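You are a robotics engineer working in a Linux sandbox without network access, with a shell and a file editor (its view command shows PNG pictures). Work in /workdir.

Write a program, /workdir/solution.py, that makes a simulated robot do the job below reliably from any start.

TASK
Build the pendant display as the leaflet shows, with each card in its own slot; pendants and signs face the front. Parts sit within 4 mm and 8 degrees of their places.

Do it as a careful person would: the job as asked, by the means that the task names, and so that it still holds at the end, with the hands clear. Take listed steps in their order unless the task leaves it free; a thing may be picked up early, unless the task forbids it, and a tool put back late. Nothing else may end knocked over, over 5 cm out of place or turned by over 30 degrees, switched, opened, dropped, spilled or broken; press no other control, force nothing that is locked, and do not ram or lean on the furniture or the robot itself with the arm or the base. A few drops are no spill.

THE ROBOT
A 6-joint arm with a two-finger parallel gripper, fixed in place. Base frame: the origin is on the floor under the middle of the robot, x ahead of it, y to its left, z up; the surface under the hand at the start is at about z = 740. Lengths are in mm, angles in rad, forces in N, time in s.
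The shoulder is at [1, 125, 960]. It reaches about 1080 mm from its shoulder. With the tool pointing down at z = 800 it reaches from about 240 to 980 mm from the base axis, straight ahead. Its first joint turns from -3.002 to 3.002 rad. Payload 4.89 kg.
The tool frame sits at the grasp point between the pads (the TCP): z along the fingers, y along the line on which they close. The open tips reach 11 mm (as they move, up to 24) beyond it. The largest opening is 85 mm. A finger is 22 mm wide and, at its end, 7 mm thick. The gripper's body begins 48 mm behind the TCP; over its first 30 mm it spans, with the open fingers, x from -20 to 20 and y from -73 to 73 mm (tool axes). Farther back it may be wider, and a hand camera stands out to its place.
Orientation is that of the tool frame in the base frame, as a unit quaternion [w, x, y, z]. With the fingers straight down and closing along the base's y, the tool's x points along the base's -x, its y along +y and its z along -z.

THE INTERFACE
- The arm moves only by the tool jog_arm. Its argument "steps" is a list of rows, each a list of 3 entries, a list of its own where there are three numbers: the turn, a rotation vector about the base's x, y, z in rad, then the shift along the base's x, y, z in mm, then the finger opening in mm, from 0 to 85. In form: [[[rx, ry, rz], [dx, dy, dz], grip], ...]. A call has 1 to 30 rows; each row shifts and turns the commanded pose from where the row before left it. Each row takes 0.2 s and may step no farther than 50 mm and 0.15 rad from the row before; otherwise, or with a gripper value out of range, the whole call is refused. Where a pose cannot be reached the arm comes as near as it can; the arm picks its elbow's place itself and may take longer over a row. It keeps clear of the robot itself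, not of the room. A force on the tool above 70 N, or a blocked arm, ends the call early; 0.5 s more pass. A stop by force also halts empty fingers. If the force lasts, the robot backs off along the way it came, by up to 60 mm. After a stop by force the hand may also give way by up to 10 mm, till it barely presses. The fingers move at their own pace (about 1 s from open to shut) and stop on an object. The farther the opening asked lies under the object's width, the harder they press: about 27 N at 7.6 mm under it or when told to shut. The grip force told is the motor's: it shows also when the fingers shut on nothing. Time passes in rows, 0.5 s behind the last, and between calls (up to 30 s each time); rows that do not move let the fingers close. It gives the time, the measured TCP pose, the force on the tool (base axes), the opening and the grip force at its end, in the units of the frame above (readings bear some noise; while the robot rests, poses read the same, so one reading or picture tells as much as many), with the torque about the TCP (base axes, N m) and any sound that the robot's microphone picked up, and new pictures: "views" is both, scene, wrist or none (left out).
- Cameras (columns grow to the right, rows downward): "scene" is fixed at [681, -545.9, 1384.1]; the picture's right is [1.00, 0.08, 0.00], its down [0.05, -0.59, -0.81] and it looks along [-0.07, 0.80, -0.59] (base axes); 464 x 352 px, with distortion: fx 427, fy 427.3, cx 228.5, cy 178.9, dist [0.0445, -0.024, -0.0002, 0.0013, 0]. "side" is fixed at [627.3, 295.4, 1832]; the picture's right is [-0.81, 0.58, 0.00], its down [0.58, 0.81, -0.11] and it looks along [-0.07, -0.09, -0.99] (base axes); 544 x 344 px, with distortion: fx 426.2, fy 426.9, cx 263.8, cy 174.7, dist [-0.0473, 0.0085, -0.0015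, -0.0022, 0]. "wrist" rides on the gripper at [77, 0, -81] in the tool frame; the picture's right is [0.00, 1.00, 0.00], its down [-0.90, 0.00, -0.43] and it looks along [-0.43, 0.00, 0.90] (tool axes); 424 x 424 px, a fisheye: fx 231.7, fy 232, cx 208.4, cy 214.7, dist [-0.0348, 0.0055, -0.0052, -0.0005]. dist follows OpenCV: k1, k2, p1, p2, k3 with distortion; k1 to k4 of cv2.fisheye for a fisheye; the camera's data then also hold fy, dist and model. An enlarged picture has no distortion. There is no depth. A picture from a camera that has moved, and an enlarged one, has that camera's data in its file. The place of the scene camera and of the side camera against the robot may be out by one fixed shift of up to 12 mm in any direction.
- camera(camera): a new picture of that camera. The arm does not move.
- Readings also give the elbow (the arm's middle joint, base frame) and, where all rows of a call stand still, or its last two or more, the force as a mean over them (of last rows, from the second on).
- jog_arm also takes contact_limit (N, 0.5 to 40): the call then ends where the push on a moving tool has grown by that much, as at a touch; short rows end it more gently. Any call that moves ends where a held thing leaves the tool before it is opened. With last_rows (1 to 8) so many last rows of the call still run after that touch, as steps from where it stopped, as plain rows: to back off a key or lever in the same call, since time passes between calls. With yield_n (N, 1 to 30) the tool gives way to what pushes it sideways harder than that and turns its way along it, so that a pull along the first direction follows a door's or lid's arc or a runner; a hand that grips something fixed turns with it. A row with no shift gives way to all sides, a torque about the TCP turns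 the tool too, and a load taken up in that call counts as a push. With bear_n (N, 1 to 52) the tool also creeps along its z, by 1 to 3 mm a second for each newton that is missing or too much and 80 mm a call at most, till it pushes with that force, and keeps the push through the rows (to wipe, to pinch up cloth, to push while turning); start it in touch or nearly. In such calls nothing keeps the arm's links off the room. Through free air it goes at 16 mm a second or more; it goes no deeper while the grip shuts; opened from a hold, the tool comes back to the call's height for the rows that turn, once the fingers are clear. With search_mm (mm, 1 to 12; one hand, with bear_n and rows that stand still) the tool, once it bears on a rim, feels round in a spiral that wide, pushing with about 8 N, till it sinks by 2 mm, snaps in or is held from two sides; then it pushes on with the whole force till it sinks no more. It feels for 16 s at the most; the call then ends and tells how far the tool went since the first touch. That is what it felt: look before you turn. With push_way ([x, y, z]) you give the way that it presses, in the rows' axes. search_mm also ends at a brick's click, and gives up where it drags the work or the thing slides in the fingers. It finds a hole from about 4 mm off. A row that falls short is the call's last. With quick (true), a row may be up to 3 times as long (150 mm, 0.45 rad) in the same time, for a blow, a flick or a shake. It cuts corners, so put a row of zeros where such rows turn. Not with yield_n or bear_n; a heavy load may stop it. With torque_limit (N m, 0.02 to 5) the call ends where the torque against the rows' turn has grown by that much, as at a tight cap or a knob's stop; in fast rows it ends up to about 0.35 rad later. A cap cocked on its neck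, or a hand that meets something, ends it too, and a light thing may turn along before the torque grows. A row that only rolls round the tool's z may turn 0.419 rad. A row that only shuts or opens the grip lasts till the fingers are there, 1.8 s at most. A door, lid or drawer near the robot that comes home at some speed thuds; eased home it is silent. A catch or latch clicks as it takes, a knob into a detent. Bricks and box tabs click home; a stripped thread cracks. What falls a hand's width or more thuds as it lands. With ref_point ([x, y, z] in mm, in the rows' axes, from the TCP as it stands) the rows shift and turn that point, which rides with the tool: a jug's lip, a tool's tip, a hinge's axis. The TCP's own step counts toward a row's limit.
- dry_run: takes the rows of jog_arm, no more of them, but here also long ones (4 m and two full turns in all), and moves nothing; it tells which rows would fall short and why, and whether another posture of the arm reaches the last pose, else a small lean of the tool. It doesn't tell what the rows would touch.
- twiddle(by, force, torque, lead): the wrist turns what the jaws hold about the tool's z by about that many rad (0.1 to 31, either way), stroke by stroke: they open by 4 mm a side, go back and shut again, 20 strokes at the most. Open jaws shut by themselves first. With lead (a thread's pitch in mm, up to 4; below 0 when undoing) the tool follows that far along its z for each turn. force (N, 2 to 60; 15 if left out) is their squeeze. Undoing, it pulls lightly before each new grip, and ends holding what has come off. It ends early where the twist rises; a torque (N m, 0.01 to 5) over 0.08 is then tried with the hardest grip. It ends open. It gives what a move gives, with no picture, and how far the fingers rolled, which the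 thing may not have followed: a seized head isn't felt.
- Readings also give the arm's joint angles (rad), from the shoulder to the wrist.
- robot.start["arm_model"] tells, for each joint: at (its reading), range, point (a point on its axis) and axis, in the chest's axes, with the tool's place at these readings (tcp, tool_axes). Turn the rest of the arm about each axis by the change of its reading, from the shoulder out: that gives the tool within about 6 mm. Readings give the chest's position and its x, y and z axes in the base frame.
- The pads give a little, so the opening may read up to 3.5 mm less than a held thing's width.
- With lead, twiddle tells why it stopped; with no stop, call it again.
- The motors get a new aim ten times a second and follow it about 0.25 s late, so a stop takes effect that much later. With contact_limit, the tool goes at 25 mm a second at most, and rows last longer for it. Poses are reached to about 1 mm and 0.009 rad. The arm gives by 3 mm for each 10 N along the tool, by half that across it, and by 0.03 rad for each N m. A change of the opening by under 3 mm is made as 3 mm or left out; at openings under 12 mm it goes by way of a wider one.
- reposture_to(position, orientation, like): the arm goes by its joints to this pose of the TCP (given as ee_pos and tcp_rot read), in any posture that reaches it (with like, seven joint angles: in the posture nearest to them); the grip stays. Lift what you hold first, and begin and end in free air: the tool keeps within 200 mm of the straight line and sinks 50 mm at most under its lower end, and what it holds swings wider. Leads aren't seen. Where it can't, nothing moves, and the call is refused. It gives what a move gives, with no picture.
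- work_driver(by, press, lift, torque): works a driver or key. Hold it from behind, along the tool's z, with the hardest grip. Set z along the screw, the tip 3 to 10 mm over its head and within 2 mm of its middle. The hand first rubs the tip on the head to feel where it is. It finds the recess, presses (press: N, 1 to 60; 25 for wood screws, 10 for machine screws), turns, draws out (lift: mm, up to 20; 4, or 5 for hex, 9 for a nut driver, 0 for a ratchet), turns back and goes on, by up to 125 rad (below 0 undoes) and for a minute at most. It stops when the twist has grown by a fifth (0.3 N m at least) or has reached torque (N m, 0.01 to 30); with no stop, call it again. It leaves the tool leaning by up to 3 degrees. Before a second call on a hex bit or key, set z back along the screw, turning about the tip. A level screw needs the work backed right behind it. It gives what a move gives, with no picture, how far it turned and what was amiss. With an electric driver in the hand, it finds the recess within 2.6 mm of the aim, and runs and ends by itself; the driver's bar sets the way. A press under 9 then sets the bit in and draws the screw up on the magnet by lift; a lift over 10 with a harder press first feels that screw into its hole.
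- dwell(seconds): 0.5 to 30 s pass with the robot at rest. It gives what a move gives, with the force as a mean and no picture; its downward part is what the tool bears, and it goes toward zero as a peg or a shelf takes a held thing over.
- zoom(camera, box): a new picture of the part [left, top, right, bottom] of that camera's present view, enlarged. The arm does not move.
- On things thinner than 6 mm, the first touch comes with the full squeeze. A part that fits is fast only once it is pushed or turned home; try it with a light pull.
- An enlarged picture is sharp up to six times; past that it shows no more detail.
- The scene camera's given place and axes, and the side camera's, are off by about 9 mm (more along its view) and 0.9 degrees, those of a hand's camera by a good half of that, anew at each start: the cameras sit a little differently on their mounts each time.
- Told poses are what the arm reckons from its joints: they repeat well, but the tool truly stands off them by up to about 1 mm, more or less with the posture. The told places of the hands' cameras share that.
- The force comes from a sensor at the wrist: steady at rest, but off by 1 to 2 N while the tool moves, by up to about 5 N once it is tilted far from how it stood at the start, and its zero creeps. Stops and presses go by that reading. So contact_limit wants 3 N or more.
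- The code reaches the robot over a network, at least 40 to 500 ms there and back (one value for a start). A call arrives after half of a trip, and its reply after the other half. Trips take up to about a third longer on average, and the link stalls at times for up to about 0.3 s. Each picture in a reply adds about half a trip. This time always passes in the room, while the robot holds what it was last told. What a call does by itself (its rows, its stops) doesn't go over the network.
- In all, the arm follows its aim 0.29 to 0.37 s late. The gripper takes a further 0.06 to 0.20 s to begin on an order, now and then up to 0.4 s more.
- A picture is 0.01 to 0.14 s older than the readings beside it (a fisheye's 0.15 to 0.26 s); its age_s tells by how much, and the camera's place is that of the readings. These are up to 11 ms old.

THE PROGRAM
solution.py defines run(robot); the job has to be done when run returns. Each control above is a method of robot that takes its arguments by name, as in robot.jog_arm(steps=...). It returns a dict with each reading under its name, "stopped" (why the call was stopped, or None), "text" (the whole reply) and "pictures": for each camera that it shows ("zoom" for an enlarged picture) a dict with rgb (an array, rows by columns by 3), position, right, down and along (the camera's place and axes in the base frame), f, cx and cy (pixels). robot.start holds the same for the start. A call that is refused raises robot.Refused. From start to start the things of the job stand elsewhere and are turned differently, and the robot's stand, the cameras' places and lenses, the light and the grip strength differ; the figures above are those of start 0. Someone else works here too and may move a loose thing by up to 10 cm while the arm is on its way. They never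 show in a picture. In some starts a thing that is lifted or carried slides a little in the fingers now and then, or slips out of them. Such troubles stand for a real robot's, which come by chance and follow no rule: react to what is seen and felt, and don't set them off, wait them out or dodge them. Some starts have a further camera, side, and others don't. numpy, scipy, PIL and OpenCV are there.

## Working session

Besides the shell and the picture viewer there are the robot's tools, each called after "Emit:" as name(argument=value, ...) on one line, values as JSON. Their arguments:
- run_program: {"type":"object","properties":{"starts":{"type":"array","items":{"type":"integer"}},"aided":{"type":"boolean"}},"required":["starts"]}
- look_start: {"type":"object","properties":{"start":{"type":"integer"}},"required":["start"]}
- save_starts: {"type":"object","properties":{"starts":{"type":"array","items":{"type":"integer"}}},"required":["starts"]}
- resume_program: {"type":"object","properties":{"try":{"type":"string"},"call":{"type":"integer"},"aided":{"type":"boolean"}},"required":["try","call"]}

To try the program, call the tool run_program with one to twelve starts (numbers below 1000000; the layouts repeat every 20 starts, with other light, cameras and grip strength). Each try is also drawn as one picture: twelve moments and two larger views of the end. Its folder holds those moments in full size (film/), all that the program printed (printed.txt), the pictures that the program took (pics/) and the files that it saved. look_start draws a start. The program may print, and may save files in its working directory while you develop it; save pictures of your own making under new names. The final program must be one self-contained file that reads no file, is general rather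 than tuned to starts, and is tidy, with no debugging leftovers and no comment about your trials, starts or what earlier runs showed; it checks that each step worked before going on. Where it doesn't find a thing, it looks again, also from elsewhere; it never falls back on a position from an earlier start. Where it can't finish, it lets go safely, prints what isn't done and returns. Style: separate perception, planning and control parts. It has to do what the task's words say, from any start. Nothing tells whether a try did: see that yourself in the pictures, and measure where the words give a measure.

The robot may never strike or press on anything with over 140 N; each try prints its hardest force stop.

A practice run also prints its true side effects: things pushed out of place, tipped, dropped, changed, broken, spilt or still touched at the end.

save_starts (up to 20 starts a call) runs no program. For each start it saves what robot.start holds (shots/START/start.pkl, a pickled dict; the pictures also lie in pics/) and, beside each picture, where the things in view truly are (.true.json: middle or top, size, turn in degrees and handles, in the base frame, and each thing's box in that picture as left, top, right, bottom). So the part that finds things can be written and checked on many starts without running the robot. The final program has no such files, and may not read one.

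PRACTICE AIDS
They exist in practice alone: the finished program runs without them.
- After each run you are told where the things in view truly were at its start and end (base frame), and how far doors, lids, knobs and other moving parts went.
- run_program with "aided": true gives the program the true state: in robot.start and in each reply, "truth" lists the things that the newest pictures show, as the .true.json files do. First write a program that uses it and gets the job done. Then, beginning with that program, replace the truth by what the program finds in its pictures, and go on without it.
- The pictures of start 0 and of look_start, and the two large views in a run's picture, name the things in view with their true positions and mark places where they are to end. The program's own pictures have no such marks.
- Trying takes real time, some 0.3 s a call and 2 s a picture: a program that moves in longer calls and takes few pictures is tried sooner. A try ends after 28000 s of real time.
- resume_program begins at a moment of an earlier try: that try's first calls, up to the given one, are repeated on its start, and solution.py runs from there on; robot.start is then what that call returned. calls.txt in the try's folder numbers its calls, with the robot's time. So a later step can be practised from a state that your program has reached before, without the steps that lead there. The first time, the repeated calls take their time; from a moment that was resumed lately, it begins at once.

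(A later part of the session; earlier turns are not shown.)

```bash
cd /workdir && ls -la . src dev tmp | head -120 && wc -l src/*.py && cat dev/build.sh
```

```text
.:
total 116
drwxr-xr-x 11 agent agent  4096 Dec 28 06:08 .
drwxr-xr-x 22 root  root   4096 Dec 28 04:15 ..
drwxr-xr-x  2 agent agent  4096 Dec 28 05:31 __pycache__
drwxr-xr-x  2 agent agent  4096 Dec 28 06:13 dev
drwxr-xr-x  2 agent agent  4096 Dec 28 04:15 pics
drwxr-xr-x 29 agent agent  4096 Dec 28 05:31 runs
drwxr-xr-x 22 agent agent  4096 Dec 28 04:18 shots
-rw-r--r--  1 agent agent 70955 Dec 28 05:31 solution.py
drwxr-xr-x  2 agent agent  4096 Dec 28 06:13 src
drwxr-xr-x  2 agent agent  4096 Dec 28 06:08 src_old
drwxr-xr-x  3 agent agent  4096 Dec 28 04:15 start0
drwxr-xr-x  2 agent agent  4096 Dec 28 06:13 tmp

dev:
total 64
drwxr-xr-x  2 agent agent 4096 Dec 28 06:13 .
drwxr-xr-x 11 agent agent 4096 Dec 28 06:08 ..
-rwxr-xr-x  1 agent agent  152 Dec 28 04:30 build.sh
-rw-r--r--  1 agent agent 1904 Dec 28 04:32 collect.py
-rw-r--r--  1 agent agent  366 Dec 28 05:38 drops.py
-rw-r--r--  1 agent agent  268 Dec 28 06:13 ed.py
-rw-r--r--  1 agent agent 1779 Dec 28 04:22 geo.py
-rw-r--r--  1 agent agent 1664 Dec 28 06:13 hooks.py
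-rw-r--r--  1 agent agent 1834 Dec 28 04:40 load.py
-rw-r--r--  1 agent agent 1033 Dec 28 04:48 lv.py
-rw-r--r--  1 agent agent 1066 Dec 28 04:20 show.py
-rw-r--r--  1 agent agent  517 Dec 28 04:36 truth.py
-rw-r--r--  1 agent agent  929 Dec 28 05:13 x1.py
-rw-r--r--  1 agent agent  729 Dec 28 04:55 x2.py
-rw-r--r--  1 agent agent 1532 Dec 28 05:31 x3.py
-rw-r--r--  1 agent agent 2092 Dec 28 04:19 x_lib.py

src:
total 132
drwxr-xr-x  2 agent agent  4096 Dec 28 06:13 .
drwxr-xr-x 11 agent agent  4096 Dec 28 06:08 ..
-rw-r--r--  1 agent agent  4502 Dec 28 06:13 10_geometry.py
-rw-r--r--  1 agent agent  9422 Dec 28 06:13 20_models.py
-rw-r--r--  1 agent agent  5787 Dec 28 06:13 25_leaflet.py
-rw-r--r--  1 agent agent 12018 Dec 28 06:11 30_vision.py
-rw-r--r--  1 agent agent 13857 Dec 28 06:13 35_finding.py
-rw-r--r--  1 agent agent 10867 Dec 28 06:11 37_hunting.py
-rw-r--r--  1 agent agent  6351 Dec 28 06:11 40_planning.py
-rw-r--r--  1 agent agent 10590 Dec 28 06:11 45_grasps.py
-rw-r--r--  1 agent agent  6781 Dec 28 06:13 50_control.py
-rw-r--r--  1 agent agent 13555 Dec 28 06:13 55_survey.py
-rw-r--r--  1 agent agent  9390 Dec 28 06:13 60_job.py

tmp:
total 5680
drwxr-xr-x  2 agent agent    4096 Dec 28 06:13 .
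drwxr-xr-x 11 agent agent    4096 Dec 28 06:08 ..
-rw-r--r--  1 agent agent 1615622 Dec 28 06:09 a.png
-rw-r--r--  1 agent agent  322702 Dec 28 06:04 a1.png
-rw-r--r--  1 agent agent  608397 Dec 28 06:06 a2.png
-rw-r--r--  1 agent agent 1547824 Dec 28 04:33 b.png
-rw-r--r--  1 agent agent 1565627 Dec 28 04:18 c.png
-rw-r--r--  1 agent agent    2733 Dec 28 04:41 cal.pkl
-rw-r--r--  1 agent agent    4326 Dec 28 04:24 cal3.pkl
-rw-r--r--  1 agent agent     764 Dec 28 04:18 lst.py
-rw-r--r--  1 agent agent     600 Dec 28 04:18 mont.py
-rw-r--r--  1 agent agent     669 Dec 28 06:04 o1.txt
-rw-r--r--  1 agent agent    1256 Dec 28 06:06 o2.txt
-rw-r--r--  1 agent agent     767 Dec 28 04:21 t1.py
-rw-r--r--  1 agent agent    1041 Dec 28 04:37 t10.py
-rw-r--r--  1 agent agent    1924 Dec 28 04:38 t11.py
-rw-r--r--  1 agent agent     971 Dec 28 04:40 t12.py
-rw-r--r--  1 agent agent     871 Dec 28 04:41 t13.py
-rw-r--r--  1 agent agent    2444 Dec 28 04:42 t14.py
-rw-r--r--  1 agent agent     894 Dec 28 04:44 t15.py
-rw-r--r--  1 agent agent    1013 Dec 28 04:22 t2.py
-rw-r--r--  1 agent agent    1113 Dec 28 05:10 t20.py
-rw-r--r--  1 agent agent    1173 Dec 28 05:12 t21.py
-rw-r--r--  1 agent agent     606 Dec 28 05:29 t22.py
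-rw-r--r--  1 agent agent    1824 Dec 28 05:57 t23.py
-rw-r--r--  1 agent agent    1346 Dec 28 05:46 t24.py
-rw-r--r--  1 agent agent     949 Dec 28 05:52 t25.py
-rw-r--r--  1 agent agent     185 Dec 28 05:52 t26.py
-rw-r--r--  1 agent agent     577 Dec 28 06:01 t27.py
-rw-r--r--  1 agent agent     796 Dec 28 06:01 t28.py
-rw-r--r--  1 agent agent     851 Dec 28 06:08 t29.py
-rw-r--r--  1 agent agent    1142 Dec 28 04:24 t3.py
-rw-r--r--  1 agent agent     505 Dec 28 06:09 t30.py
-rw-r--r--  1 agent agent    1741 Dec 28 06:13 t31.py
-rw-r--r--  1 agent agent    1189 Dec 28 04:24 t4.py
-rw-r--r--  1 agent agent    1520 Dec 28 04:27 t5.py
-rw-r--r--  1 agent agent     321 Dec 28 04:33 t6.py
-rw-r--r--  1 agent agent     394 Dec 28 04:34 t7.py
-rw-r--r--  1 agent agent     410 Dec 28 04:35 t8.py
-rw-r--r--  1 agent agent    1814 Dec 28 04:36 t9.py
   133 src/10_geometry.py
   185 src/20_models.py
   132 src/25_leaflet.py
   235 src/30_vision.py
   278 src/35_finding.py
   176 src/37_hunting.py
   127 src/40_planning.py
   200 src/45_grasps.py
   158 src/50_control.py
   241 src/55_survey.py
   193 src/60_job.py
  2058 total
#!/bin/bash
# usage: build.sh [extra dev files...]
cd /workdir; cat src/*.py "$@" > solution.py; python3 -m py_compile solution.py && wc -l solution.py
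```

```bash
cd /workdir && cat src/00*.py src/10_geometry.py src/20_models.py src/25_leaflet.py
```

```text
"""Builds the pendant display as its leaflet shows.

The hand camera is calibrated on the display's base, and models of the parts are fitted to the edges in
its pictures. Each part is located just before it is gripped, measured again in the hand together with its
seat, lowered under a force limit and checked once it has been let go.

Parts: geometry, models, perception, planning, control, and the job that ties them together.
"""

import collections
import functools
import itertools

import cv2
import numpy as np
from scipy.optimize import least_squares, linear_sum_assignment
from scipy.spatial.transform import Rotation

# ======================================================================
# Geometry (mm, rad; poses are 4 x 4 matrices)
# ======================================================================

DEG = np.pi / 180
UP = np.array([0.0, 0.0, 1.0])
CORNERS = np.array(list(itertools.product((-1.0, 1.0), repeat=3)))


def pose(position=(0, 0, 0), turn=(0, 0, 0)):
    """The pose with this position and this rotation vector."""
    result = np.eye(4)
    result[:3, :3] = cv2.Rodrigues(np.array(turn, float))[0]
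    result[:3, 3] = position
    return result


def shift(x=0.0, y=0.0, z=0.0):
    return pose((x, y, z))


def spin(x=0.0, y=0.0, z=0.0):
    return pose(turn=(x, y, z))


def turn_of(matrix):
    return Rotation.from_matrix(matrix[:3, :3]).as_rotvec()


def twist(frame):
    """Position and rotation vector of a pose, as six numbers."""
    return np.r_[frame[:3, 3], turn_of(frame)]


def inverse(frame):
    return np.linalg.inv(frame)


def apply(frame, points):
    return np.asarray(points, float) @ frame[:3, :3].T + frame[:3, 3]


def unit(vectors):
    return vectors / (np.linalg.norm(vectors, axis=-1, keepdims=True) + 1e-12)


def wrap(angle):
    return (angle + np.pi) % (2 * np.pi) - np.pi


def heading(frame):
    """The direction of a pose's x axis, seen from above."""
    return bearing(frame[:3, 0])


def bearing(vector):
    return np.arctan2(vector[1], vector[0])


def level(position, direction):
    return pose(position, (0, 0, direction))


def step_between(a, b):
    """Shift and turn, in the room's axes, that lead from one pose to another."""
    return np.r_[b[:3, 3] - a[:3, 3], turn_of(b[:3, :3] @ a[:3, :3].T)]


def stepped(frame, step):
    result = spin(*step[3:]) @ frame
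    result[:3, 3] = frame[:3, 3] + step[:3]
    return result


def box(x, y, z):
    """A box as the map from the cube [-1, 1]^3; each side is a range, or a number for plus and minus that."""
    low, high = np.array([(-r, r) if np.isscalar(r) else sorted(r) for r in (x, y, z)], float).T
    return shift(*(low + high) / 2) @ np.diag(np.r_[(high - low) / 2, 1])


def bar(a, b, width, radius):
    """A box round the line between two points of the y-z plane."""
    way = np.subtract(b, a)
    return pose((0, *a), (np.arctan2(way[1], way[0]), 0, 0)) @ box(width, (0, np.hypot(*way)), radius)


def corners_of(boxes):
    return np.einsum("nij,kj->nki", boxes[:, :3, :3], CORNERS) + boxes[:, None, :3, 3]


def rays_hit(origin, ends, boxes, skin=0.2):
    """Which straight lines from origin to ends pass through one of the boxes, deeper than its skin."""
    back = np.linalg.inv(boxes)
    limits = 1 - skin / np.linalg.norm(boxes[:, :3, :3], axis=1)
    start = back[:, :3, :3] @ origin + back[:, :3, 3]
    way = np.einsum("nij,pj->pni", back[:, :3, :3], ends - origin) + 1e-12
    first, second = (-limits - start) / way, (limits - start) / way
    enter, leave = np.minimum(first, second).max(2), np.maximum(first, second).min(2)
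    return ((enter < leave) & (leave > 0) & (enter < 1)).any(1)


def clearance(first, second, enough=40.0):
    """The least gap between two sets of boxes by separating axes, up to enough; below zero they overlap."""
    spans = [np.abs(boxes[:, :3, :3]).sum(2) for boxes in (first, second)]
    apart = np.abs(first[:, None, :3, 3] - second[None, :, :3, 3]) - spans[0][:, None] - spans[1][None]
    i, j = np.nonzero(apart.max(2) < enough)
    if not len(i):
        return enough
    a, b = first[i, :3, :3].transpose(0, 2, 1), second[j, :3, :3].transpose(0, 2, 1)
    crossed = np.cross(unit(a)[:, :, None], unit(b)[:, None]).reshape(-1, 9, 3)
    axes = unit(np.concatenate([a, b, crossed + 1e-7], 1))
    gaps = np.abs(np.einsum("nki,ni->nk", axes, first[i, :3, 3] - second[j, :3, 3]))
    gaps -= np.abs(axes @ np.concatenate([a, b], 1).transpose(0, 2, 1)).sum(2)
    return min(gaps.max(1).min(), enough)


# ======================================================================
# Models. A part's origin is the middle of its underside, x runs along
# its long side, y towards its back and z up.
# ======================================================================

def loop(corners):
    corners = [np.array(c, float) for c in corners]
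    return list(zip(corners, corners[1:] + corners[:1]))


def rim(x, y, z, at=(0, 0)):
    """The outline of a level rectangle with these half sizes."""
    return loop([(at[0] + a * x, at[1] + b * y, z) for a, b in ((-1, -1), (1, -1), (1, 1), (-1, 1))])


def ring(radius, z, at):
    return loop([(at[0] + radius * np.cos(a), at[1] + radius * np.sin(a), z) for a in np.arange(10) * np.pi / 5])


def plate(outline, half):
    """The edges of an upright plate with this outline in x and z."""
    faces = [edge for y in (-half, half) for edge in loop([(x, y, z) for x, z in outline])]
    return faces + [((x, -half, z), (x, half, z)) for x, z in outline]


def rounded_plate(x, half, height, radius):
    """The edges of an upright rectangular plate with rounded corners."""
    cut = 0.3 * radius
    right = [(x - radius, 0), (x - cut, cut), (x, radius), (x, height - radius), (x - cut, height - cut),
             (x - radius, height)]
    outline = right + [(-a, b) for a, b in reversed(right)]
    return plate(outline, half)[:24] + [((a, -half, b), (a, half, b)) for a, b in outline[1::3]]


def spots(xs, ys, z):
    return np.array([(x, y, z) for x in np.atleast_1d(xs) for y in np.atleast_1d(ys)], float)


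def face_spots(xs, heights, y):
    return spots(xs, heights, y)[:, [0, 2, 1]]


class Shape:
    """A part's solid boxes, and the points along its edges that pictures are searched for.

    rods are round bars, seen by their flanks; sunk edges lie in a recess of the top;
    marks are spots on a pattern that tells the part's front and top from its other faces.
    """

    def __init__(self, boxes, edges, spacing, rods=(), sunk=(), marks=None):
        self.boxes, self.marks = np.array(boxes), marks
        self.corners = corners_of(self.boxes).reshape(-1, 3)
        self.low, self.high = self.corners.min(0), self.corners.max(0)
        self.middle, self.half = (self.low + self.high) / 2, (self.high - self.low) / 2
        lines = [(a, b, 0.0, 0.0) for a, b in edges]
        lines += [(a, b, side * radius, 0.0) for a, b, radius in rods for side in (-1, 1)]
        lines += [(a, b, 0.0, BOARD - a[2]) for a, b in sunk]
        rows = []
        for a, b, radius, depth in lines:
            a, b = np.array(a, float), np.array(b, float)
            length = np.linalg.norm(b - a)
            count = max(round(length / spacing), min(round(length / 1.2), 3), 1)
            rows += [np.r_[a + (b - a) * (i + 0.5) / count, (b - a) / length, radius, depth] for i in range(count)]
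        rows = np.array(rows).reshape(-1, 8)
        self.points, self.tangents, self.radii, self.depths = rows[:, :3], rows[:, 3:6], rows[:, 6], rows[:, 7]


TABLE_HEIGHT = 740.0                                    # roughly; it is measured at each start
BOARD = 18.0                                            # thickness of base, tray, rack and rails
GROOVE, NAME_SLOT, SOCKET = 10.0, 10.0, 14.0             # depths: for the sides, the nameplate, all other slots
GROOVE_X, GROOVE_Y, NAME_SLOT_Y = 130.0, 15.0, -68.0
STEPS = ((-46.0, 24.0), (-10.0, 46.0), (26.0, 68.0))    # a side's pegs: place along it, height of the step
PEG = 12.5
FORK_X, FORK_FLOOR, FORK_TOP = 54.0, 110.0, 132.0
NOTCH = 8.0                                             # the header's notches sit astride the forks' floors
SLOT_X = (-90.0, -30.0, 30.0, 90.0)
RACK_SLOTS = [(x, y) for y in (-62.0, -10.0, 42.0, 94.0) for x in (-72.0, 0.0, 72.0)]
TRAY_SLOTS, LONG_SLOT_Y = ((-76.0, -52.0), (76.0, -52.0)), -103.0

BASE = Shape([box(145, 85, (0, BOARD))], rim(145, 85, BOARD) + rim(145, 85, 0), 5,
             sunk=[e for x in (-GROOVE_X, GROOVE_X) for e in rim(6.3, 62.3, BOARD - 1.3, (x, GROOVE_Y))]
             + rim(50.5, 1.8, BOARD - 1.3, (0, NAME_SLOT_Y)))
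SIDE = Shape([box(62, 6, (0, 24)), box((-26, 62), 6, (0, 46)), box((10, 62), 6, (0, 68)), box((46, 62), 6, (0, 110)),
              box((46, 51.7), 6, (0, 132)), box((56.3, 62), 6, (0, 132))],
             plate([(-62, 0), (-62, 24), (-26, 24), (-26, 46), (10, 46), (10, 68), (46, 68), (46, 132), (50.4, 132),
                    (51.7, 130.5), (51.7, 110), (56.3, 110), (56.3, 130.5), (57.6, 132), (62, 132), (62, 0)], 6), 3,
             rods=[((x, 0, z + 1), (x, 0, z + 9), 2.5) for x, z in STEPS])
RAIL = Shape([box(140, 12, (0, BOARD))],
             plate([(-140, 0), (-140, BOARD), (140, BOARD), (140, 0)], 12)
             + [e for x in (-120, 120) for e in loop([(x, -12, 0), (x, -12, BOARD), (x, 12, BOARD), (x, 12, 0)])]
             + [e for x in (-GROOVE_X, GROOVE_X) for e in ring(3.2, BOARD, (x, 0))], 4,
             sunk=[e for x in SLOT_X for e in rim(22.3, 1.4, BOARD - 1.6, (x, 0))],
             marks=spots(np.add.outer(SLOT_X, (-10, 10)).ravel(), (-6, 0, 6), BOARD))
HEADER = Shape([box(142, 2, (0, 58))], rounded_plate(142, 2, 58, 3), 4,
               marks=face_spots(np.linspace(-85, 85, 30), (37, 41, 45), -2))
NAMEPLATE = Shape([box(50, 1.5, (0, 32))], plate([(-50, 0), (-50, 32), (50, 32), (50, 0)], 1.5), 2.5,
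                  marks=face_spots(np.linspace(-32, 32, 15), (22.5, 26.5, 30), -1.5))
CARD = Shape([box(22, 1, (0, 62))], rounded_plate(22, 1, 62, 2.5), 3, marks=face_spots((-3, 0, 3), (36, 54, 44, 56), -2))
TRAY = Shape([box(155, 122, (0, BOARD))], rim(155, 122, BOARD) + rim(155, 122, 0), 6,
             sunk=[e for slot in TRAY_SLOTS for e in rim(62.3, 6.3, BOARD - 1.3, slot)]
             + rim(142.5, 2.3, BOARD - 1.3, (0, LONG_SLOT_Y)))
RACK = Shape([box(110, 132, (0, BOARD))], rim(110, 132, BOARD) + rim(110, 132, 0), 5,
             sunk=[e for slot in RACK_SLOTS for e in rim(22.3, 1.4, BOARD - 1.6, slot)])
LEAFLET = Shape([box(213, (0, 60), (0, 304))], loop([(-213, 0, 0), (213, 0, 0), (213, 0, 304), (-213, 0, 304)]), 8)
PLATES = (CARD, NAMEPLATE, HEADER)
LEAFLET_LEAN = spin(x=-31 * DEG)
CARD_LEAN = pose((0, 0.3, 0), (0.06, 0, 0))              # its pendant pulls a card forward in its slot

CAMERA_IN_TOOL = pose((77, 0, -82), (0, -25.4 * DEG, 0)) @ spin(z=np.pi / 2)
POINTING_DOWN = spin(y=np.pi)


def fingertip(opening):
    """How far the fingertips reach beyond the tool's origin."""
    return np.sqrt(57.5 ** 2 - (opening / 2 - 5.5) ** 2) - 33.2


def finger_boxes(opening):
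    """Both fingers with their linkages, in the tool's frame."""
    half, tip = opening / 2, fingertip(opening)
    crank = 0.8 * (1 - opening / 85) - 0.12
    pivot, knuckle = (half + 7.7, tip - 44.5), (half + 27, tip - 50.5)
    elbow = (33 + 32 * np.cos(crank), -84 + 32 * np.sin(crank))
    finger = np.array([box(11, (half, half + 7), (tip - 38, tip)),
                       box(11, (half + 6, half + 12), (tip - 38, tip - 11)),
                       bar((half + 7, tip - 42), (half + 29, tip - 49), 11, 5.5),
                       bar(np.add(knuckle, (-2, 3)), np.add(elbow, (2, -3)), 13, 6.5),
                       bar(np.add(pivot, (0, 5)), (13, -78), 19.5, 6.5),
                       bar(elbow, (30, -84), 13, 8)])
    return np.concatenate([finger, spin(z=np.pi) @ finger])


def hand_boxes(opening):
    """The whole hand with its camera, in the tool's frame."""
    return np.concatenate([finger_boxes(opening), [box(20, 32, (-78, -48)), box(40, 44, (-150, -76)),
                                                   box((30, 104), 18, (-125, -72)), box((-66, -30), 30, (-150, -88)),
                                                   box(48, 48, (-300, -140))]])


class Body:
    """A thing in the room, with its pose as far as it is known; likely is a pose that tells its way round."""

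    def __init__(self, name, shape, frame=None):
        self.name, self.shape, self.pose, self.likely = name, shape, frame, frame

    @property
    def boxes(self):
        return self.pose @ self.shape.boxes

    @property
    def corners(self):
        return apply(self.pose, self.shape.corners)

    @property
    def middle(self):
        return apply(self.pose, self.shape.middle)

    def at(self, frame):
        return Body(self.name, self.shape, frame)

    def turned(self, turn):
        """Its pose after a turn about its own middle."""
        return self.pose @ shift(*self.shape.middle) @ turn @ shift(*-self.shape.middle)

    def distance_to(self, frame):
        """How far the corner that is farthest from its place in that pose would have to go."""
        return np.linalg.norm(self.corners - apply(frame, self.shape.corners), axis=1).max()


def joined(bodies, origin):
    """Bodies that move as one, about this origin."""
    shape = Shape(inverse(origin) @ boxes_of(bodies), (), 1)
    frames = [inverse(origin) @ body.pose for body in bodies]
    shape.middle = np.zeros(3)
    shape.points = np.concatenate([apply(frame, b.shape.points) for frame, b in zip(frames, bodies)])
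    shape.tangents = np.concatenate([b.shape.tangents @ frame[:3, :3].T for frame, b in zip(frames, bodies)])
    shape.radii = np.concatenate([body.shape.radii for body in bodies])
    shape.depths = np.concatenate([body.shape.depths for body in bodies])
    return Body(bodies[0].name, shape, origin)


def boxes_of(bodies):
    return np.concatenate([body.boxes for body in bodies])


# ======================================================================
# The leaflet: which part goes where, in the order of its steps
# ======================================================================

CARD_ROWS = (("top", "black", ("ring", "diamond", "round", "bar")),
             ("middle", "teal", ("bar", "ring", "diamond", "round")),
             ("bottom", "white", ("round", "bar", "ring", "diamond")))


class Place:
    """Where a part can be set down: its pose on a board, and how deep it engages there.

    Where the hand can't take the part all the way, short leads from there to the pose in which it is let go,
    and drop is how far above the board that is.
    """

    steepest = 66 * DEG     # how far the tool may lean

    def __init__(self, board, frame, depth=0.0, short=np.eye(4), drop=0.0, cost=0.0):
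        self.board, self.frame, self.depth, self.short, self.drop, self.cost = board, frame, depth, short, drop, cost
        self.leeway = max(depth - 4.5, 0.4 * depth)     # a part that stops no higher than this is in

    @property
    def pose(self):
        return self.board.pose @ self.frame

    @property
    def handover(self):
        return shift(z=self.drop) @ self.pose @ self.short

    @property
    def way(self):
        """The line along which the part comes down."""
        return UP


class Seat(Place):
    """A part's place in the display, where other seats' parts may carry it.

    Where the hand has no room to set it upright, the part goes in leaning forward and only part of the way.
    """

    steepest = 25 * DEG

    def __init__(self, name, kind, base, frame, depth, carriers=(), lean=0.0):
        engaged = min(depth, 5.5) if lean else depth
        super().__init__(base, frame, engaged, shift(z=depth - engaged + 2) @ spin(x=lean) @ shift(z=-2))
        self.name, self.kind, self.carriers, self.part = name, kind, carriers, None

    @property
    def pose(self):
        """Where the part belongs, going by how its carriers truly stand."""
        frames = [seat.part.pose @ inverse(seat.frame) for seat in self.carriers] or [self.board.pose]
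        left, right = apply(frames[0] @ self.frame, (-GROOVE_X, 0, 0)), apply(frames[-1] @ self.frame, (GROOVE_X, 0, 0))
        middle = np.r_[(left + right)[:2] / 2, (self.board.pose @ self.frame)[2, 3]]
        return level(middle, bearing(right - left))

    @property
    def way(self):
        return self.handover[:3, 2]

    def holds(self, part):
        """Whether a part sits in this seat; a rail may lie either way round."""
        frames = [part.pose] + [part.turned(spin(z=np.pi))] * (part.shape is RAIL)
        near = np.linalg.norm(part.middle - part.at(self.pose).middle) < 3.8
        return near and any(np.linalg.norm(step_between(frame, self.pose)[3:]) < 7.8 * DEG for frame in frames)


def leaflet_seats(base):
    foot = BOARD - GROOVE
    sides = [Seat(name + " side", "side", base, level((x, GROOVE_Y, foot), np.pi / 2), GROOVE)
             for name, x in (("left", -GROOVE_X), ("right", GROOVE_X))]
    rails = {name: Seat(name + " rail", "rail", base, shift(0, GROOVE_Y + y, foot + z), PEG, sides)
             for name, (y, z) in zip(("bottom", "middle", "top"), STEPS)}
    cards = [Seat(f"{colour} {pendant} card", f"{colour} {pendant} card", base,
                  rails[row].frame @ shift(x, 0, BOARD - SOCKET), SOCKET, [rails[row]])
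             for row, colour, pendants in CARD_ROWS for x, pendant in zip(SLOT_X, pendants)]
    header = Seat("header", "header", base, shift(0, GROOVE_Y + FORK_X, foot + FORK_FLOOR - NOTCH),
                  FORK_TOP - FORK_FLOOR + NOTCH, sides)
    header.leeway = NOTCH - 4.5
    nameplate = Seat("nameplate", "nameplate", base, shift(0, NAME_SLOT_Y, BOARD - NAME_SLOT), NAME_SLOT, lean=9 * DEG)
    return sides + list(rails.values()) + cards + [header, nameplate]


class World:
    """What stands where, as last seen. A thing that has not been found has no pose."""

    def __init__(self):
        self.table = TABLE_HEIGHT
        self.base, self.tray, self.rack = self.boards = Body("base", BASE), Body("tray", TRAY), Body("rack", RACK)
        self.leaflet = Body("leaflet", LEAFLET)
        self.parts = []
        self.seats = leaflet_seats(self.base)

    def forget(self):
        self.parts = []
        for body in self.bodies():
            body.pose = None

    @property
    def built(self):
        return [seat.part for seat in self.seats if seat.part]

    @property
    def loose(self):
        return [part for part in self.parts if part not in self.built]

    def bodies(self, without=()):
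        return [b for b in [*self.boards, self.leaflet, *self.parts] if b.pose is not None and b not in without]

    def board_under(self, part):
        """The board that a part's middle is over, if any."""
        for board in self.boards:
            if (np.abs(apply(inverse(board.pose), part.middle)[:2]) < board.shape.half[:2]).all():
                return board
        return None

    def riders(self, board, without=()):
        return [part for part in self.bodies(without) if part in self.parts and self.board_under(part) is board]

    def in_the_way(self, part):
        """Whether a loose part lies where the display is built."""
        return clearance(part.boxes, self.base.pose @ box(145, 85, (BOARD + 8, 200))[None]) < 0

    def ceiling(self, without=()):
        return max(body.corners[:, 2].max() for body in self.bodies([self.leaflet, *without]))

    def obstacles(self, without=(), floor=0.0):
        """The boxes of all things, and one for everything up to floor above the table."""
        slab = box(3000, 3000, (self.table - 100, self.table + floor))
        return np.concatenate([slab[None]] + [body.boxes for body in self.bodies(without)])cat: 'src/00*.py': No such file or directory
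```

```bash
cd /workdir && cat src/30_vision.py src/35_finding.py
```

```text
# ======================================================================
# Perception: pictures, and fitting the models' edges to them
# ======================================================================

class View:
    """One picture with its camera. mount is how the camera truly sits against its told place."""

    def __init__(self, picture, mount=None, opening=None):
        self.rgb = np.asarray(picture["rgb"], np.float32)
        axes = np.array([picture["right"], picture["down"], picture["along"]], float).T
        self.told = pose(picture["position"], turn_of(axes))
        self.mount = np.eye(4) if mount is None else mount
        self.focal = np.array([picture["f"], picture.get("fy", picture["f"])], float)
        self.centre = np.array([picture["cx"], picture["cy"]]) - 0.5
        self.dist = np.array(picture.get("dist", np.zeros(5)), float)
        self.fisheye = picture.get("model") == "fisheye"
        self.size = np.array(self.rgb.shape[1::-1])
        self.smooth = cv2.GaussianBlur(self.rgb, (0, 0), 0.7)
        self.floor = 0.25 * np.percentile(self.rgb.mean(2), 80) + 4
        self.free = self.field_of_view(opening)

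    @property
    def camera(self):
        return self.told @ self.mount

    @property
    def tool(self):
        return self.told @ inverse(CAMERA_IN_TOOL)

    def lens(self, points):
        """Pixels of points given in the camera's frame."""
        flat, depth, k = points[..., :2], points[..., 2:], self.dist
        if self.fisheye:
            radius = np.linalg.norm(flat, axis=-1, keepdims=True) + 1e-9
            angle = np.minimum(np.arctan2(radius, depth), 1.4)
            square = angle ** 2
            flat = flat / radius * angle * (1 + square * (k[0] + square * (k[1] + square * (k[2] + square * k[3]))))
        else:
            flat = flat / np.maximum(depth, 1.0)
            if k.any():
                square = np.minimum((flat ** 2).sum(-1, keepdims=True), 1.0)
                flat = flat * (1 + square * (k[0] + square * k[1]))
        return self.centre + self.focal * flat

    def project(self, points):
        return self.lens(apply(inverse(self.camera), points))

    def field_of_view(self, opening, margin=1.0):
        """The pixels that show the room, not the lens's rim or the gripper with a margin in mm round it."""
        free = np.zeros(self.rgb.shape[:2], np.uint8)
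        free[2:-2, 2:-2] = 1
        if self.fisheye:
            rows, columns = np.indices(free.shape)
            free[np.hypot(columns - self.centre[0], rows - self.centre[1]) > 0.98 * self.focal[0]] = 0
        if opening is not None:
            boxes = np.concatenate([finger_boxes(opening), [box(22, 46, (-100, -46))]])
            grown = 1 + margin / np.linalg.norm(boxes[:, :3, :3], axis=1)
            boxes[:, :3, :3] *= grown[:, None]
            self.paint(free, inverse(CAMERA_IN_TOOL @ self.mount) @ boxes, 0)
        return free.astype(bool)

    def paint(self, image, boxes, value):
        """Fills the outlines of boxes that are given in the camera's frame."""
        for corners in corners_of(boxes):
            points = np.concatenate([(corners[:, None] * part + corners[None] * (1 - part)).reshape(-1, 3)
                                     for part in (0.25, 0.5)])
            pixels = np.clip(self.lens(points), -9999, 9999).round().astype(np.int32)
            cv2.fillConvexPoly(image, cv2.convexHull(pixels), value)

    def shows(self, pixels):
        whole = np.clip(np.rint(pixels), 0, self.size - 1).astype(int)
        return self.free[whole[..., 1], whole[..., 0]]

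    def hidden(self, points, bodies):
        """Which points lie behind one of the bodies."""
        return rays_hit(self.camera[:3, 3], points, boxes_of(bodies))

    def edges(self):
        return edge_field(self.smooth, self.floor) * self.free[..., None]

    def table_colour(self):
        """The colour of the table, which is the least red of the large surfaces."""
        colours = self.smooth[self.free & (self.smooth[..., 1] > 0.5 * self.floor)] + 2
        redness = colours[:, 0] / colours[:, 1]
        low, high = np.percentile(redness, (5, 30))
        return np.median(colours[(redness >= low) & (redness <= high)], 0)

    def sample(self, pixels, image=None):
        pixels = pixels.astype(np.float32)
        image = self.smooth if image is None else image
        return cv2.remap(image, pixels[..., 0], pixels[..., 1], cv2.INTER_LINEAR, borderMode=cv2.BORDER_REPLICATE)


class Trace:
    """The edge points of one body that one picture should show."""

    def __init__(self, view, body, scene):
        self.view, self.body, shape = view, body, body.shape
        sight = unit(shape.points - apply(inverse(body.pose), view.camera[:3, 3]))
        across = np.cross(shape.tangents, sight)
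        points = shape.points + unit(across) * shape.radii[:, None]
        keep = view.shows(view.project(apply(body.pose, points))) & (np.linalg.norm(across, axis=1) > 0.2)
        raised = points + shape.depths[:, None] * UP
        keep[keep] = ~view.hidden(apply(body.pose, raised[keep]), [body] + [b for b in scene if b is not body])
        self.points, self.tangents = points[keep], shape.tangents[keep]

    def linearise(self):
        """Pixels, edge normals, and how the edges move along these with the body's and the camera's pose."""
        view = self.view
        relative = inverse(view.camera) @ self.body.pose
        seen = apply(relative, self.points)
        self.pixels = view.lens(seen)
        slopes = np.stack([(view.lens(seen + 0.1 * e) - self.pixels) / 0.1 for e in np.eye(3)], -1)
        along = unit(np.einsum("nij,nj->ni", slopes, self.tangents @ relative[:3, :3].T))
        self.normals = along[:, ::-1] * [-1, 1]
        pull = np.einsum("ni,nij->nj", self.normals, slopes)
        self.scale = np.linalg.norm(pull, axis=1)
        own = pull @ relative[:3, :3]
        self.by_body = np.hstack([own, np.cross(self.points, own)])
        self.by_camera = -np.hstack([pull, np.cross(seen, pull)])

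    def profiles(self, reach):
        """Edge contrast at each whole pixel within reach along the normals."""
        steps = np.arange(-reach - 1, reach + 2)[None, :, None]
        line = self.pixels[:, None] + steps * self.normals[:, None]
        along = self.normals[:, None, ::-1] * [1, -1]
        colours = np.mean([self.view.sample(line + t * along) for t in (-2.4, -1.2, 0, 1.2, 2.4)], 0)
        slope = np.linalg.norm(colours[:, 2:] - colours[:, :-2], axis=2)
        return slope * self.view.shows(line[:, 1:-1]), colours[:, 1:-1].mean(2) + self.view.floor

    def match(self, blur):
        """For each point the offset of the likeliest edge in the picture, and how distinct that is."""
        spread = np.maximum(blur * self.scale, 1.2)[:, None]
        reach = int(min(2.5 * spread.max(), 40)) + 1
        slope, level = self.profiles(reach)
        left, mid, right = slope[:, :-2], slope[:, 1:-1], slope[:, 2:]
        offsets = np.arange(1 - reach, reach) + 0.5 * (left - right) / np.minimum(left + right - 2 * mid, -1e-6)
        strength = distinct(mid / level[:, 1:-1]) * (mid >= left) * (mid > right)
        best = np.arange(len(mid)), (strength * np.exp(-0.5 * np.minimum((offsets / spread) ** 2, 60))).argmax(1)
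        self.offsets, self.spread = np.clip(offsets[best], -reach, reach), spread[:, 0]
        self.strength = strength[best]


def distinct(contrast):
    return contrast ** 2 / (contrast ** 2 + 0.1 ** 2)


def edge_field(colours, floor):
    """At each pixel the doubled direction across the edge there, as long as that edge is distinct."""
    across, down = (cv2.Sobel(colours, cv2.CV_32F, *way, scale=0.25) for way in ((1, 0), (0, 1)))
    xx, yy, xy = (across ** 2).sum(2), (down ** 2).sum(2), (across * down).sum(2)
    return np.dstack([xx - yy, 2 * xy]) / (xx + yy + (0.1 * (colours.mean(2) + floor)) ** 2)[..., None]


def doubled(normals):
    x, y = normals[..., 0], normals[..., 1]
    return np.stack([x * x - y * y, 2 * x * y], -1)


def search(views, body, scene, spans, cell):
    """Tries a grid of moves up to spans (six numbers, own axes) about the body's middle and takes the best."""
    size = np.abs(body.shape.corners - body.shape.middle).max(0)
    strides = cell / np.r_[1, 1, 1, np.hypot(np.roll(size, 1), np.roll(size, 2))]
    moves = np.array(list(itertools.product(*(np.arange(-n, n + 1) for n in np.rint(spans / strides))))) * strides
    turns = Rotation.from_rotvec(moves[:, 3:]).as_matrix()
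    scores = -0.5 * ((moves / np.maximum(spans, 1e-9)) ** 2).sum(1)
    for view in views:
        trace = Trace(view, body, scene)
        if not len(trace.points):
            continue
        trace.linearise()
        field = cv2.GaussianBlur(view.edges, (0, 0), max(0.4 * cell * np.median(trace.scale), 0.5))
        some = slice(0, None, 1 + len(moves) * len(trace.points) // 8000000)
        for batch in (slice(first, first + 2000) for first in range(0, len(moves), 2000)):
            points = (trace.points[some] - body.shape.middle) @ turns[batch].transpose(0, 2, 1) + moves[batch, None, :3]
            pixels = view.project(apply(body.pose, points + body.shape.middle))
            scores[batch] += some.step * np.einsum("kni,ni->k", view.sample(pixels, field), doubled(trace.normals[some]))
    body.pose = body.turned(pose(*np.split(moves[scores.argmax()], 2)))


def support(views, body, scene):
    """The share of a body's edge points that the pictures bear out, of those that they should show."""
    found = []
    for view in views:
        trace = Trace(view, body, scene)
        if len(trace.points):
            trace.linearise()
            trace.match(0.3)
            found.extend(trace.strength * (np.abs(trace.offsets) < trace.spread))
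    return sum(found) / (len(found) + 5)


def refine(views, freedom, scene=(), blurs=(1.5, 1.0, 0.7, 0.5, 0.35, 0.3), mount_freedom=None):
    """Moves bodies onto the pictures' edges, and gives how far each has been moved.

    freedom maps each body to how far it is likely to be off (six numbers, its own axes).
    With mount_freedom the camera's seat is fitted as well, and each arm pose may be off a little.
    """
    bodies = list(freedom)
    scene = bodies + [b for b in scene if b not in freedom]
    priors = [freedom[b] for b in bodies]
    stands = [] if mount_freedom is None else list(views)
    if stands:
        priors += [mount_freedom] + [(0.2, 0.2, 0.2, 5e-4, 5e-4, 5e-4)] * len(stands)
    weights = 1 / np.maximum(np.concatenate(priors), 1e-7) ** 2
    moved = np.zeros(len(weights))
    for blur in blurs:
        traces = [t for t in (Trace(v, b, scene) for v in views for b in bodies) if len(t.points)]
        for _ in range(2):
            normal, right = np.diag(weights), -weights * moved
            for trace in traces:
                trace.linearise()
                trace.match(blur)
                trust = trace.strength * np.maximum(1 - (trace.offsets / (2.2 * trace.spread)) ** 2, 0) ** 2
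                trust = trust / (1.0 + (0.2 * trace.scale) ** 2)
                rows = np.zeros((len(trust), len(priors), 6))
                rows[:, bodies.index(trace.body)] = trace.by_body
                if stands:
                    rows[:, len(bodies)] = rows[:, len(bodies) + 1 + stands.index(trace.view)] = trace.by_camera
                rows = rows.reshape(len(trust), -1)
                normal += rows.T @ (rows * trust[:, None])
                right += rows.T @ (trust * trace.offsets)
            step = np.linalg.solve(normal, right)
            moved += step
            step = step.reshape(-1, 6)
            for body, change in zip(bodies, step):
                body.pose = body.pose @ pose(change[:3], change[3:])
            for view in stands:
                change = step[len(bodies)] + step[len(bodies) + 1 + stands.index(view)]
                view.mount = view.mount @ pose(change[:3], change[3:])
    return moved.reshape(-1, 6)


# ======================================================================
# Perception: finding things on the table, and telling the cards apart
# ======================================================================

# Colours against the table's: log of red over green, log of blue over green, log of brightness.
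MATERIALS = {"table": (0.03, 0.0, 0.05), "dark": (0.77, -0.8, -0.35), "pale": (0.51, -0.32, 0.25),
             "cream": (0.41, -0.18, 0.62), "red": (1.25, -0.45, -0.8), "paper": (0.29, 0.15, 0.85),
             "yellow": (0.5, -1.5, 0.4)}


def tints(colours, reference):
    red, green, blue = np.moveaxis(np.log((colours + 2) / reference), -1, 0)
    return np.stack([red - green, blue - green, green], -1)


def materials(colours, reference):
    """How likely each of the materials is for these colours."""
    misses = (tints(colours, reference)[..., None, :] - np.float32(list(MATERIALS.values()))) / (0.13, 0.35, 0.33)
    likely = np.exp(-0.5 * (misses ** 2).sum(-1))
    return likely / (likely.sum(-1, keepdims=True) + 0.003)


def border(x, y, z):
    """Points round a level rectangle."""
    return np.r_[spots(np.linspace(-0.9, 0.9, 7) * x, (-y, y), z), spots((-x, x), np.linspace(-0.9, 0.9, 7) * y, z)]


def outline(x, y, z, ends=7):
    """The clues that a level rectangle gives: edges along x, and edges along y."""
    return [("along", spots(np.linspace(-0.9, 0.9, 9) * x, (-y, y), z)),
            ("across", spots((-x, x), np.linspace(-0.8, 0.8, ends) * y, z))]


def board_clues(shape, material):
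    x, y, z = shape.high
    return outline(x, y, z) + [(material, border(x - 8, y - 8, z)), ("table", border(x + 22, y + 22, z))]


def rail_clues(half, height):
    return outline(140, half, height, 2)[:1] + outline(120, half, height, 2)[1:] + [
        ("cream", spots(np.linspace(-112, 112, 9), (4.5 - half, half - 4.5), height)),
        ("dark", spots((-135, -125), (4 - half, half - 4), height)),
        ("dark", spots((125, 135), (4 - half, half - 4), height))]


def sheet_spots(xs, heights):
    return apply(LEAFLET_LEAN, face_spots(xs, heights, 0))


BOARD_CLUES = {"base": board_clues(BASE, "dark"), "tray": board_clues(TRAY, "pale cream"),
               "rack": board_clues(RACK, "pale cream")}
LEAFLET_CLUES = [("along", sheet_spots(np.linspace(-200, 200, 15), 0)),
                 ("paper", sheet_spots(np.linspace(-200, 200, 9), 10)),
                 ("paper", sheet_spots((-203, 203), (10, 50, 100))),
                 ("table", spots(np.linspace(-200, 200, 9), -12, 0))]


class TopView:
    """Pictures laid flat on level planes, where things are looked for by their clues: edges and materials."""

    CELL, MARGIN = 3.0, 80

    def __init__(self, views, centre, reach):
        self.views, self.count = views, 2 * round(reach / self.CELL)
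        ticks = (np.arange(self.count + 2 * self.MARGIN) - self.count // 2 - self.MARGIN) * self.CELL
        self.grid = np.stack(np.meshgrid(ticks, ticks), -1) + centre[:2]
        self.places = self.grid[self.MARGIN:-self.MARGIN, self.MARGIN:-self.MARGIN]
        self.layers = {}

    def layer(self, height):
        """Edges and materials at that height, taken mostly from the pictures that look down most steeply."""
        height = round(height)
        if height not in self.layers:
            points = np.dstack([self.grid, np.full(self.grid.shape[:2], height)])
            total, weights = 0, 1e-3
            for view in self.views:
                pixels = view.project(points)
                colours = view.sample(pixels)
                weight = (view.shows(pixels) * unit(view.camera[:3, 3] - points)[..., 2] ** 8)[..., None]
                clues = np.dstack([edge_field(colours, view.floor), materials(colours, view.table_colour)])
                total, weights = total + weight * clues, weights + weight
            maps = cv2.GaussianBlur(np.float32(total / weights), (0, 0), 0.7)
            self.layers[height] = dict(zip(["straight", "slanting", *MATERIALS], cv2.split(maps)))
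        return self.layers[height]

    def evidence(self, clue, height, direction):
        layer = self.layer(height)
        if clue in ("along", "across"):
            angle = 2 * direction + (np.pi if clue == "along" else 0)
            return cv2.addWeighted(layer["straight"], np.cos(angle), layer["slanting"], np.sin(angle), 0)
        return sum(layer[name] for name in clue.split())

    def find(self, clues, floor, directions, wanted=1):
        """The likeliest poses, with their scores, for a thing that stands at the height floor."""
        best, turned = np.zeros((2, self.count, self.count), np.float32)
        for direction in directions:
            score = np.ones_like(best)
            for clue, points in clues:
                total = np.zeros_like(best)
                cells = np.rint(apply(spin(z=direction), points)[:, :2] / self.CELL).astype(int) + self.MARGIN
                for height in np.unique(points[:, 2]):
                    image = self.evidence(clue, floor + height, direction)
                    for column, row in cells[points[:, 2] == height]:
                        total += image[row:row + self.count, column:column + self.count]
                score *= np.maximum(total / len(points), 0) + 0.05
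            turned[score > best] = direction
            best = np.maximum(best, score)
        found = []
        for _ in range(wanted):
            at = np.unravel_index(best.argmax(), best.shape)
            found.append((best[at] ** (1 / len(clues)), level((*self.places[at], floor), turned[at])))
            best[np.linalg.norm(self.places - self.places[at], axis=2) < 20] = 0
        return found


HALF_TURN = np.arange(0, 180, 2) * DEG
FULL_TURN = np.arange(0, 360, 3) * DEG


def resting(body, shove, sink, lean, turn):
    """Six numbers in the body's own axes: this much along the table and up, this much tilt and turn."""
    upness = np.abs(body.pose[2, :3]) > 0.7
    return np.r_[np.where(upness, sink, shove), np.where(upness, turn, lean)]


# How far a part may have moved in a regular grip, in the tool's axes.
SLACK = {CARD: (0.05, 0.3, 0.05, 0.002, 0.001, 0.003), NAMEPLATE: (0.3, 0.3, 0.1, 0.002, 0.002, 0.003),
         SIDE: (0.5, 0.3, 0.3, 0.002, 0.003, 0.003), RAIL: (2, 0.4, 1, 0.004, 0.02, 0.004),
         HEADER: (2, 0.4, 1, 0.004, 0.02, 0.004)}


def freedom_of(body):
    """How far a thing at rest may be off, once it is roughly found; flat things may lean in their slots."""
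    freedom = resting(body, 2.0, 0.3, 0.002, 0.02)
    if body.shape in PLATES and body.pose[2, 2] > 0.9:
        freedom[3] = 0.05
    return freedom


def locate(views, body, scene, reach=0.0):
    """Fits a thing at rest that is within reach of where it is thought to be, and gives its support."""
    if reach:
        turn = min(0.12, 1.2 * reach / body.shape.high[0])
        search(views, body, scene, resting(body, reach, 0, 0, turn), max(1.0, reach / 7))
    refine(views, {body: freedom_of(body)}, scene)
    return support(views, body, scene)


def fit_seated(views, part, scene):
    """Fits a part that should be in its seat but may sit high, and gives its support."""
    lean = 0.06 if part.shape in PLATES else 0.005
    freedom = (0.6, 0.3, 0.3, lean, 0.004, 0.004)
    high = part.at(part.pose @ shift(z=11))
    search(views, part, scene, np.array([1, 0, 0, 2 * lean, 0, 0]), 0.8)
    refine(views, {part: freedom}, scene)
    others = [body for body in scene if body is not part]
    search(views, high, others, np.array([2, 0, 4, lean, 0, 0]), 1.0)
    refine(views, {high: freedom}, others)
    fit, rival = support(views, part, others), support(views, high, others)
    note("rival", round(rival, 2))  # dev
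    return fit if rival < fit + 0.1 else 0.0


def pattern(views, part, scene):
    """How clearly the part's marks show where they should: below zero if they don't, zero if they are hidden."""
    points, total = apply(part.pose, part.shape.marks), 0.0
    normal = part.pose[:3, 2] if part.shape is RAIL else -part.pose[:3, 1]
    for view in views:
        pixels, squareness = view.project(points), unit(view.camera[:3, 3] - part.middle) @ normal
        seen = view.shows(pixels) & ~view.hidden(points + 2 * normal, [body for body in scene if body is not part])
        if squareness > 0.25 and seen.mean() > 0.3:
            steps = np.diff(np.log(view.sample(pixels[None, seen])[0] + view.floor), axis=0)
            total += seen.mean() * (np.minimum(np.abs(steps).max(1), 0.5).mean() - 0.07)
    return total


def orient(views, part, scene, likely):
    """Of the ways round that look alike in outline, takes the one that the marks show, else the likely one."""
    def score(frame):
        guess = part.at(frame)
        refine(views, {guess: (0.5, 1.5, 1.5, 0.03, 0.005, 0.005)}, others, blurs=(1.5, 1.0, 0.5))
        agreement = 0.02 * frame[:3, 0] @ likely[:3, 0] + 0.01 * frame[:3, 2] @ likely[:3, 2]
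        note("orient", round(pattern(views, guess, others), 3), round(agreement, 3), frame[2, :3].round(1))  # dev
        return pattern(views, guess, others) + agreement

    if part.shape.marks is not None:
        others = [body for body in scene if body is not part]
        part.pose = max((part.turned(spin(*np.pi * axis)) for axis in np.eye(4)[:, :3]), key=score)


def calibrate(views, base):
    """Finds how the camera sits on the hand, from pictures of the base from several sides. Gives that mount."""
    corners, seen = BASE.corners[1::2], []
    for view in views:
        fits = []
        for turn in (0, np.pi):
            guess = base.at(base.pose @ spin(z=turn))
            search([view], guess, (), np.array([28, 28, 16, 0, 0, 0.05]), 4.0)
            search([view], guess, (), np.array([4, 4, 8, 0.025, 0.015, 0.015]), 2.0)
            refine([view], {guess: (5, 5, 5, 0.02, 0.02, 0.02)}, blurs=(2.5, 2, 1.5, 1, 0.7, 0.5))
            fits.append((support([view], guess, ()), guess.pose))
        seen.append(fits)
    side = np.argmax([sum(fits[i][0] for fits in seen) for i in (0, 1)])
    seen = [fits[side][1] for fits in seen]

    def misses(x):
        mount, points = pose(x[:3], x[3:6]), apply(level(x[6:9], x[9]), corners)
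        errors = [v.lens(apply(inverse(v.told @ mount), points)) - v.project(apply(frame, corners))
                  for v, frame in zip(views, seen)]
        return np.r_[np.ravel(errors), x[:3] / 8, x[3:6] / 0.015]

    x = least_squares(misses, np.r_[np.zeros(6), seen[0][:3, 3], heading(seen[0])], loss="soft_l1").x
    base.pose = level(x[6:9], x[9])
    return adjust_mount(views, pose(x[:3], x[3:6]), base, ())


def adjust_mount(views, mount, base, scene):
    """Improves a roughly known mount on the edges of the base, and gives it."""
    for view in views:
        view.mount = mount
    moved = refine(views, {base: (2, 2, 2, 1e-4, 1e-4, 0.01)}, scene, (2.5, 2, 1.5, 1, 0.7, 0.5, 0.35, 0.3),
                   mount_freedom=(3, 3, 3, 0.008, 0.008, 0.008))
    mount = mount @ pose(moved[1, :3], moved[1, 3:])
    for view in views:
        view.mount = mount
    return mount


def find_rails(views, top, scene, table, wanted):
    """The rails that stand or lie on the table or on one of the boards."""
    fits = []
    for floor in (table, table + BOARD):
        for half, height, roll in ((12, 18, np.eye(4)), (9, 24, shift(0, 9, 12) @ spin(x=np.pi / 2))):
            for _, frame in top.find(rail_clues(half, height), floor, HALF_TURN, wanted + 2):
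                rail = Body("rail", RAIL, frame @ roll)
                below = rays_hit(rail.middle, rail.middle - [[0, 0, 20]], boxes_of(scene), skin=-4)[0]
                if (below or floor == table) and clearance(rail.boxes, boxes_of(scene)) > -8:
                    fits.append((locate(views, rail, scene, 6), rail))
    rails = []
    for fit, rail in sorted(fits, key=lambda pair: -pair[0]):
        note("rail?", round(fit, 2), rail.middle.round(), rail.pose[2, 2].round(1))  # dev
        if fit > 0.5 and len(rails) < wanted and clearance(rail.boxes, boxes_of(scene + rails)) > -3:
            rails.append(rail)
    return rails


CARD_TINTS = {"black": (0.42, 0.05, -2.1), "teal": (-1.5, 0.1, -0.3), "white": (0.35, -0.04, 0.45)}
BLUE, ORANGE, BRASS = (-0.3, 0.8, -0.8), (0.9, -1.8, -0.4), (0.67, -2.4, -0.1)


def colour_at(view, body, points):
    return np.median(view.sample(view.project(apply(body.pose, points))[None])[0], 0)


def card_misfits(view, card, reference):
    """How badly a card's face fits each name, by the card's colour and by its pendant's middle and flanks."""
    def misfit(seen, wanted):
        return np.linalg.norm((seen - wanted) * (1, 0.5, 0.6))

    ground, middle, flanks = (tints(colour_at(view, card, points), reference) for points in (
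        face_spots((-16, -13, 13, 16), (48, 53), -1), face_spots((-1, 1), (29, 31, 33), -3), face_spots((-7, 7), 31, -3)))
    pendants = {"ring": (ground, flanks), "round": (BLUE, BLUE), "diamond": (ORANGE, ORANGE), "bar": (BRASS, ground)}
    return {f"{colour} {pendant} card": misfit(ground, tint) + misfit(middle, centre) + 0.5 * misfit(flanks, sides)
            for colour, tint in CARD_TINTS.items() for pendant, (centre, sides) in pendants.items()}


def name_cards(views, cards, table_colour):
    """Gives each card its name, using every name once. Tells how many were not each card's first choice."""
    costs = 0
    for view in views:
        table = [card_misfits(view, card, table_colour * view.table_colour[1] / table_colour[1]) for card in cards]
        costs = costs + np.array([list(row.values()) for row in table])
    choices = linear_sum_assignment(costs)[1]
    for card, choice in zip(cards, choices):
        card.name = list(table[0])[choice]
    note("names", (choices != costs.argmin(1)).sum(), np.diff(np.sort(costs, 1)[:, :2]).min())  # dev
    return int((choices != costs.argmin(1)).sum())
```

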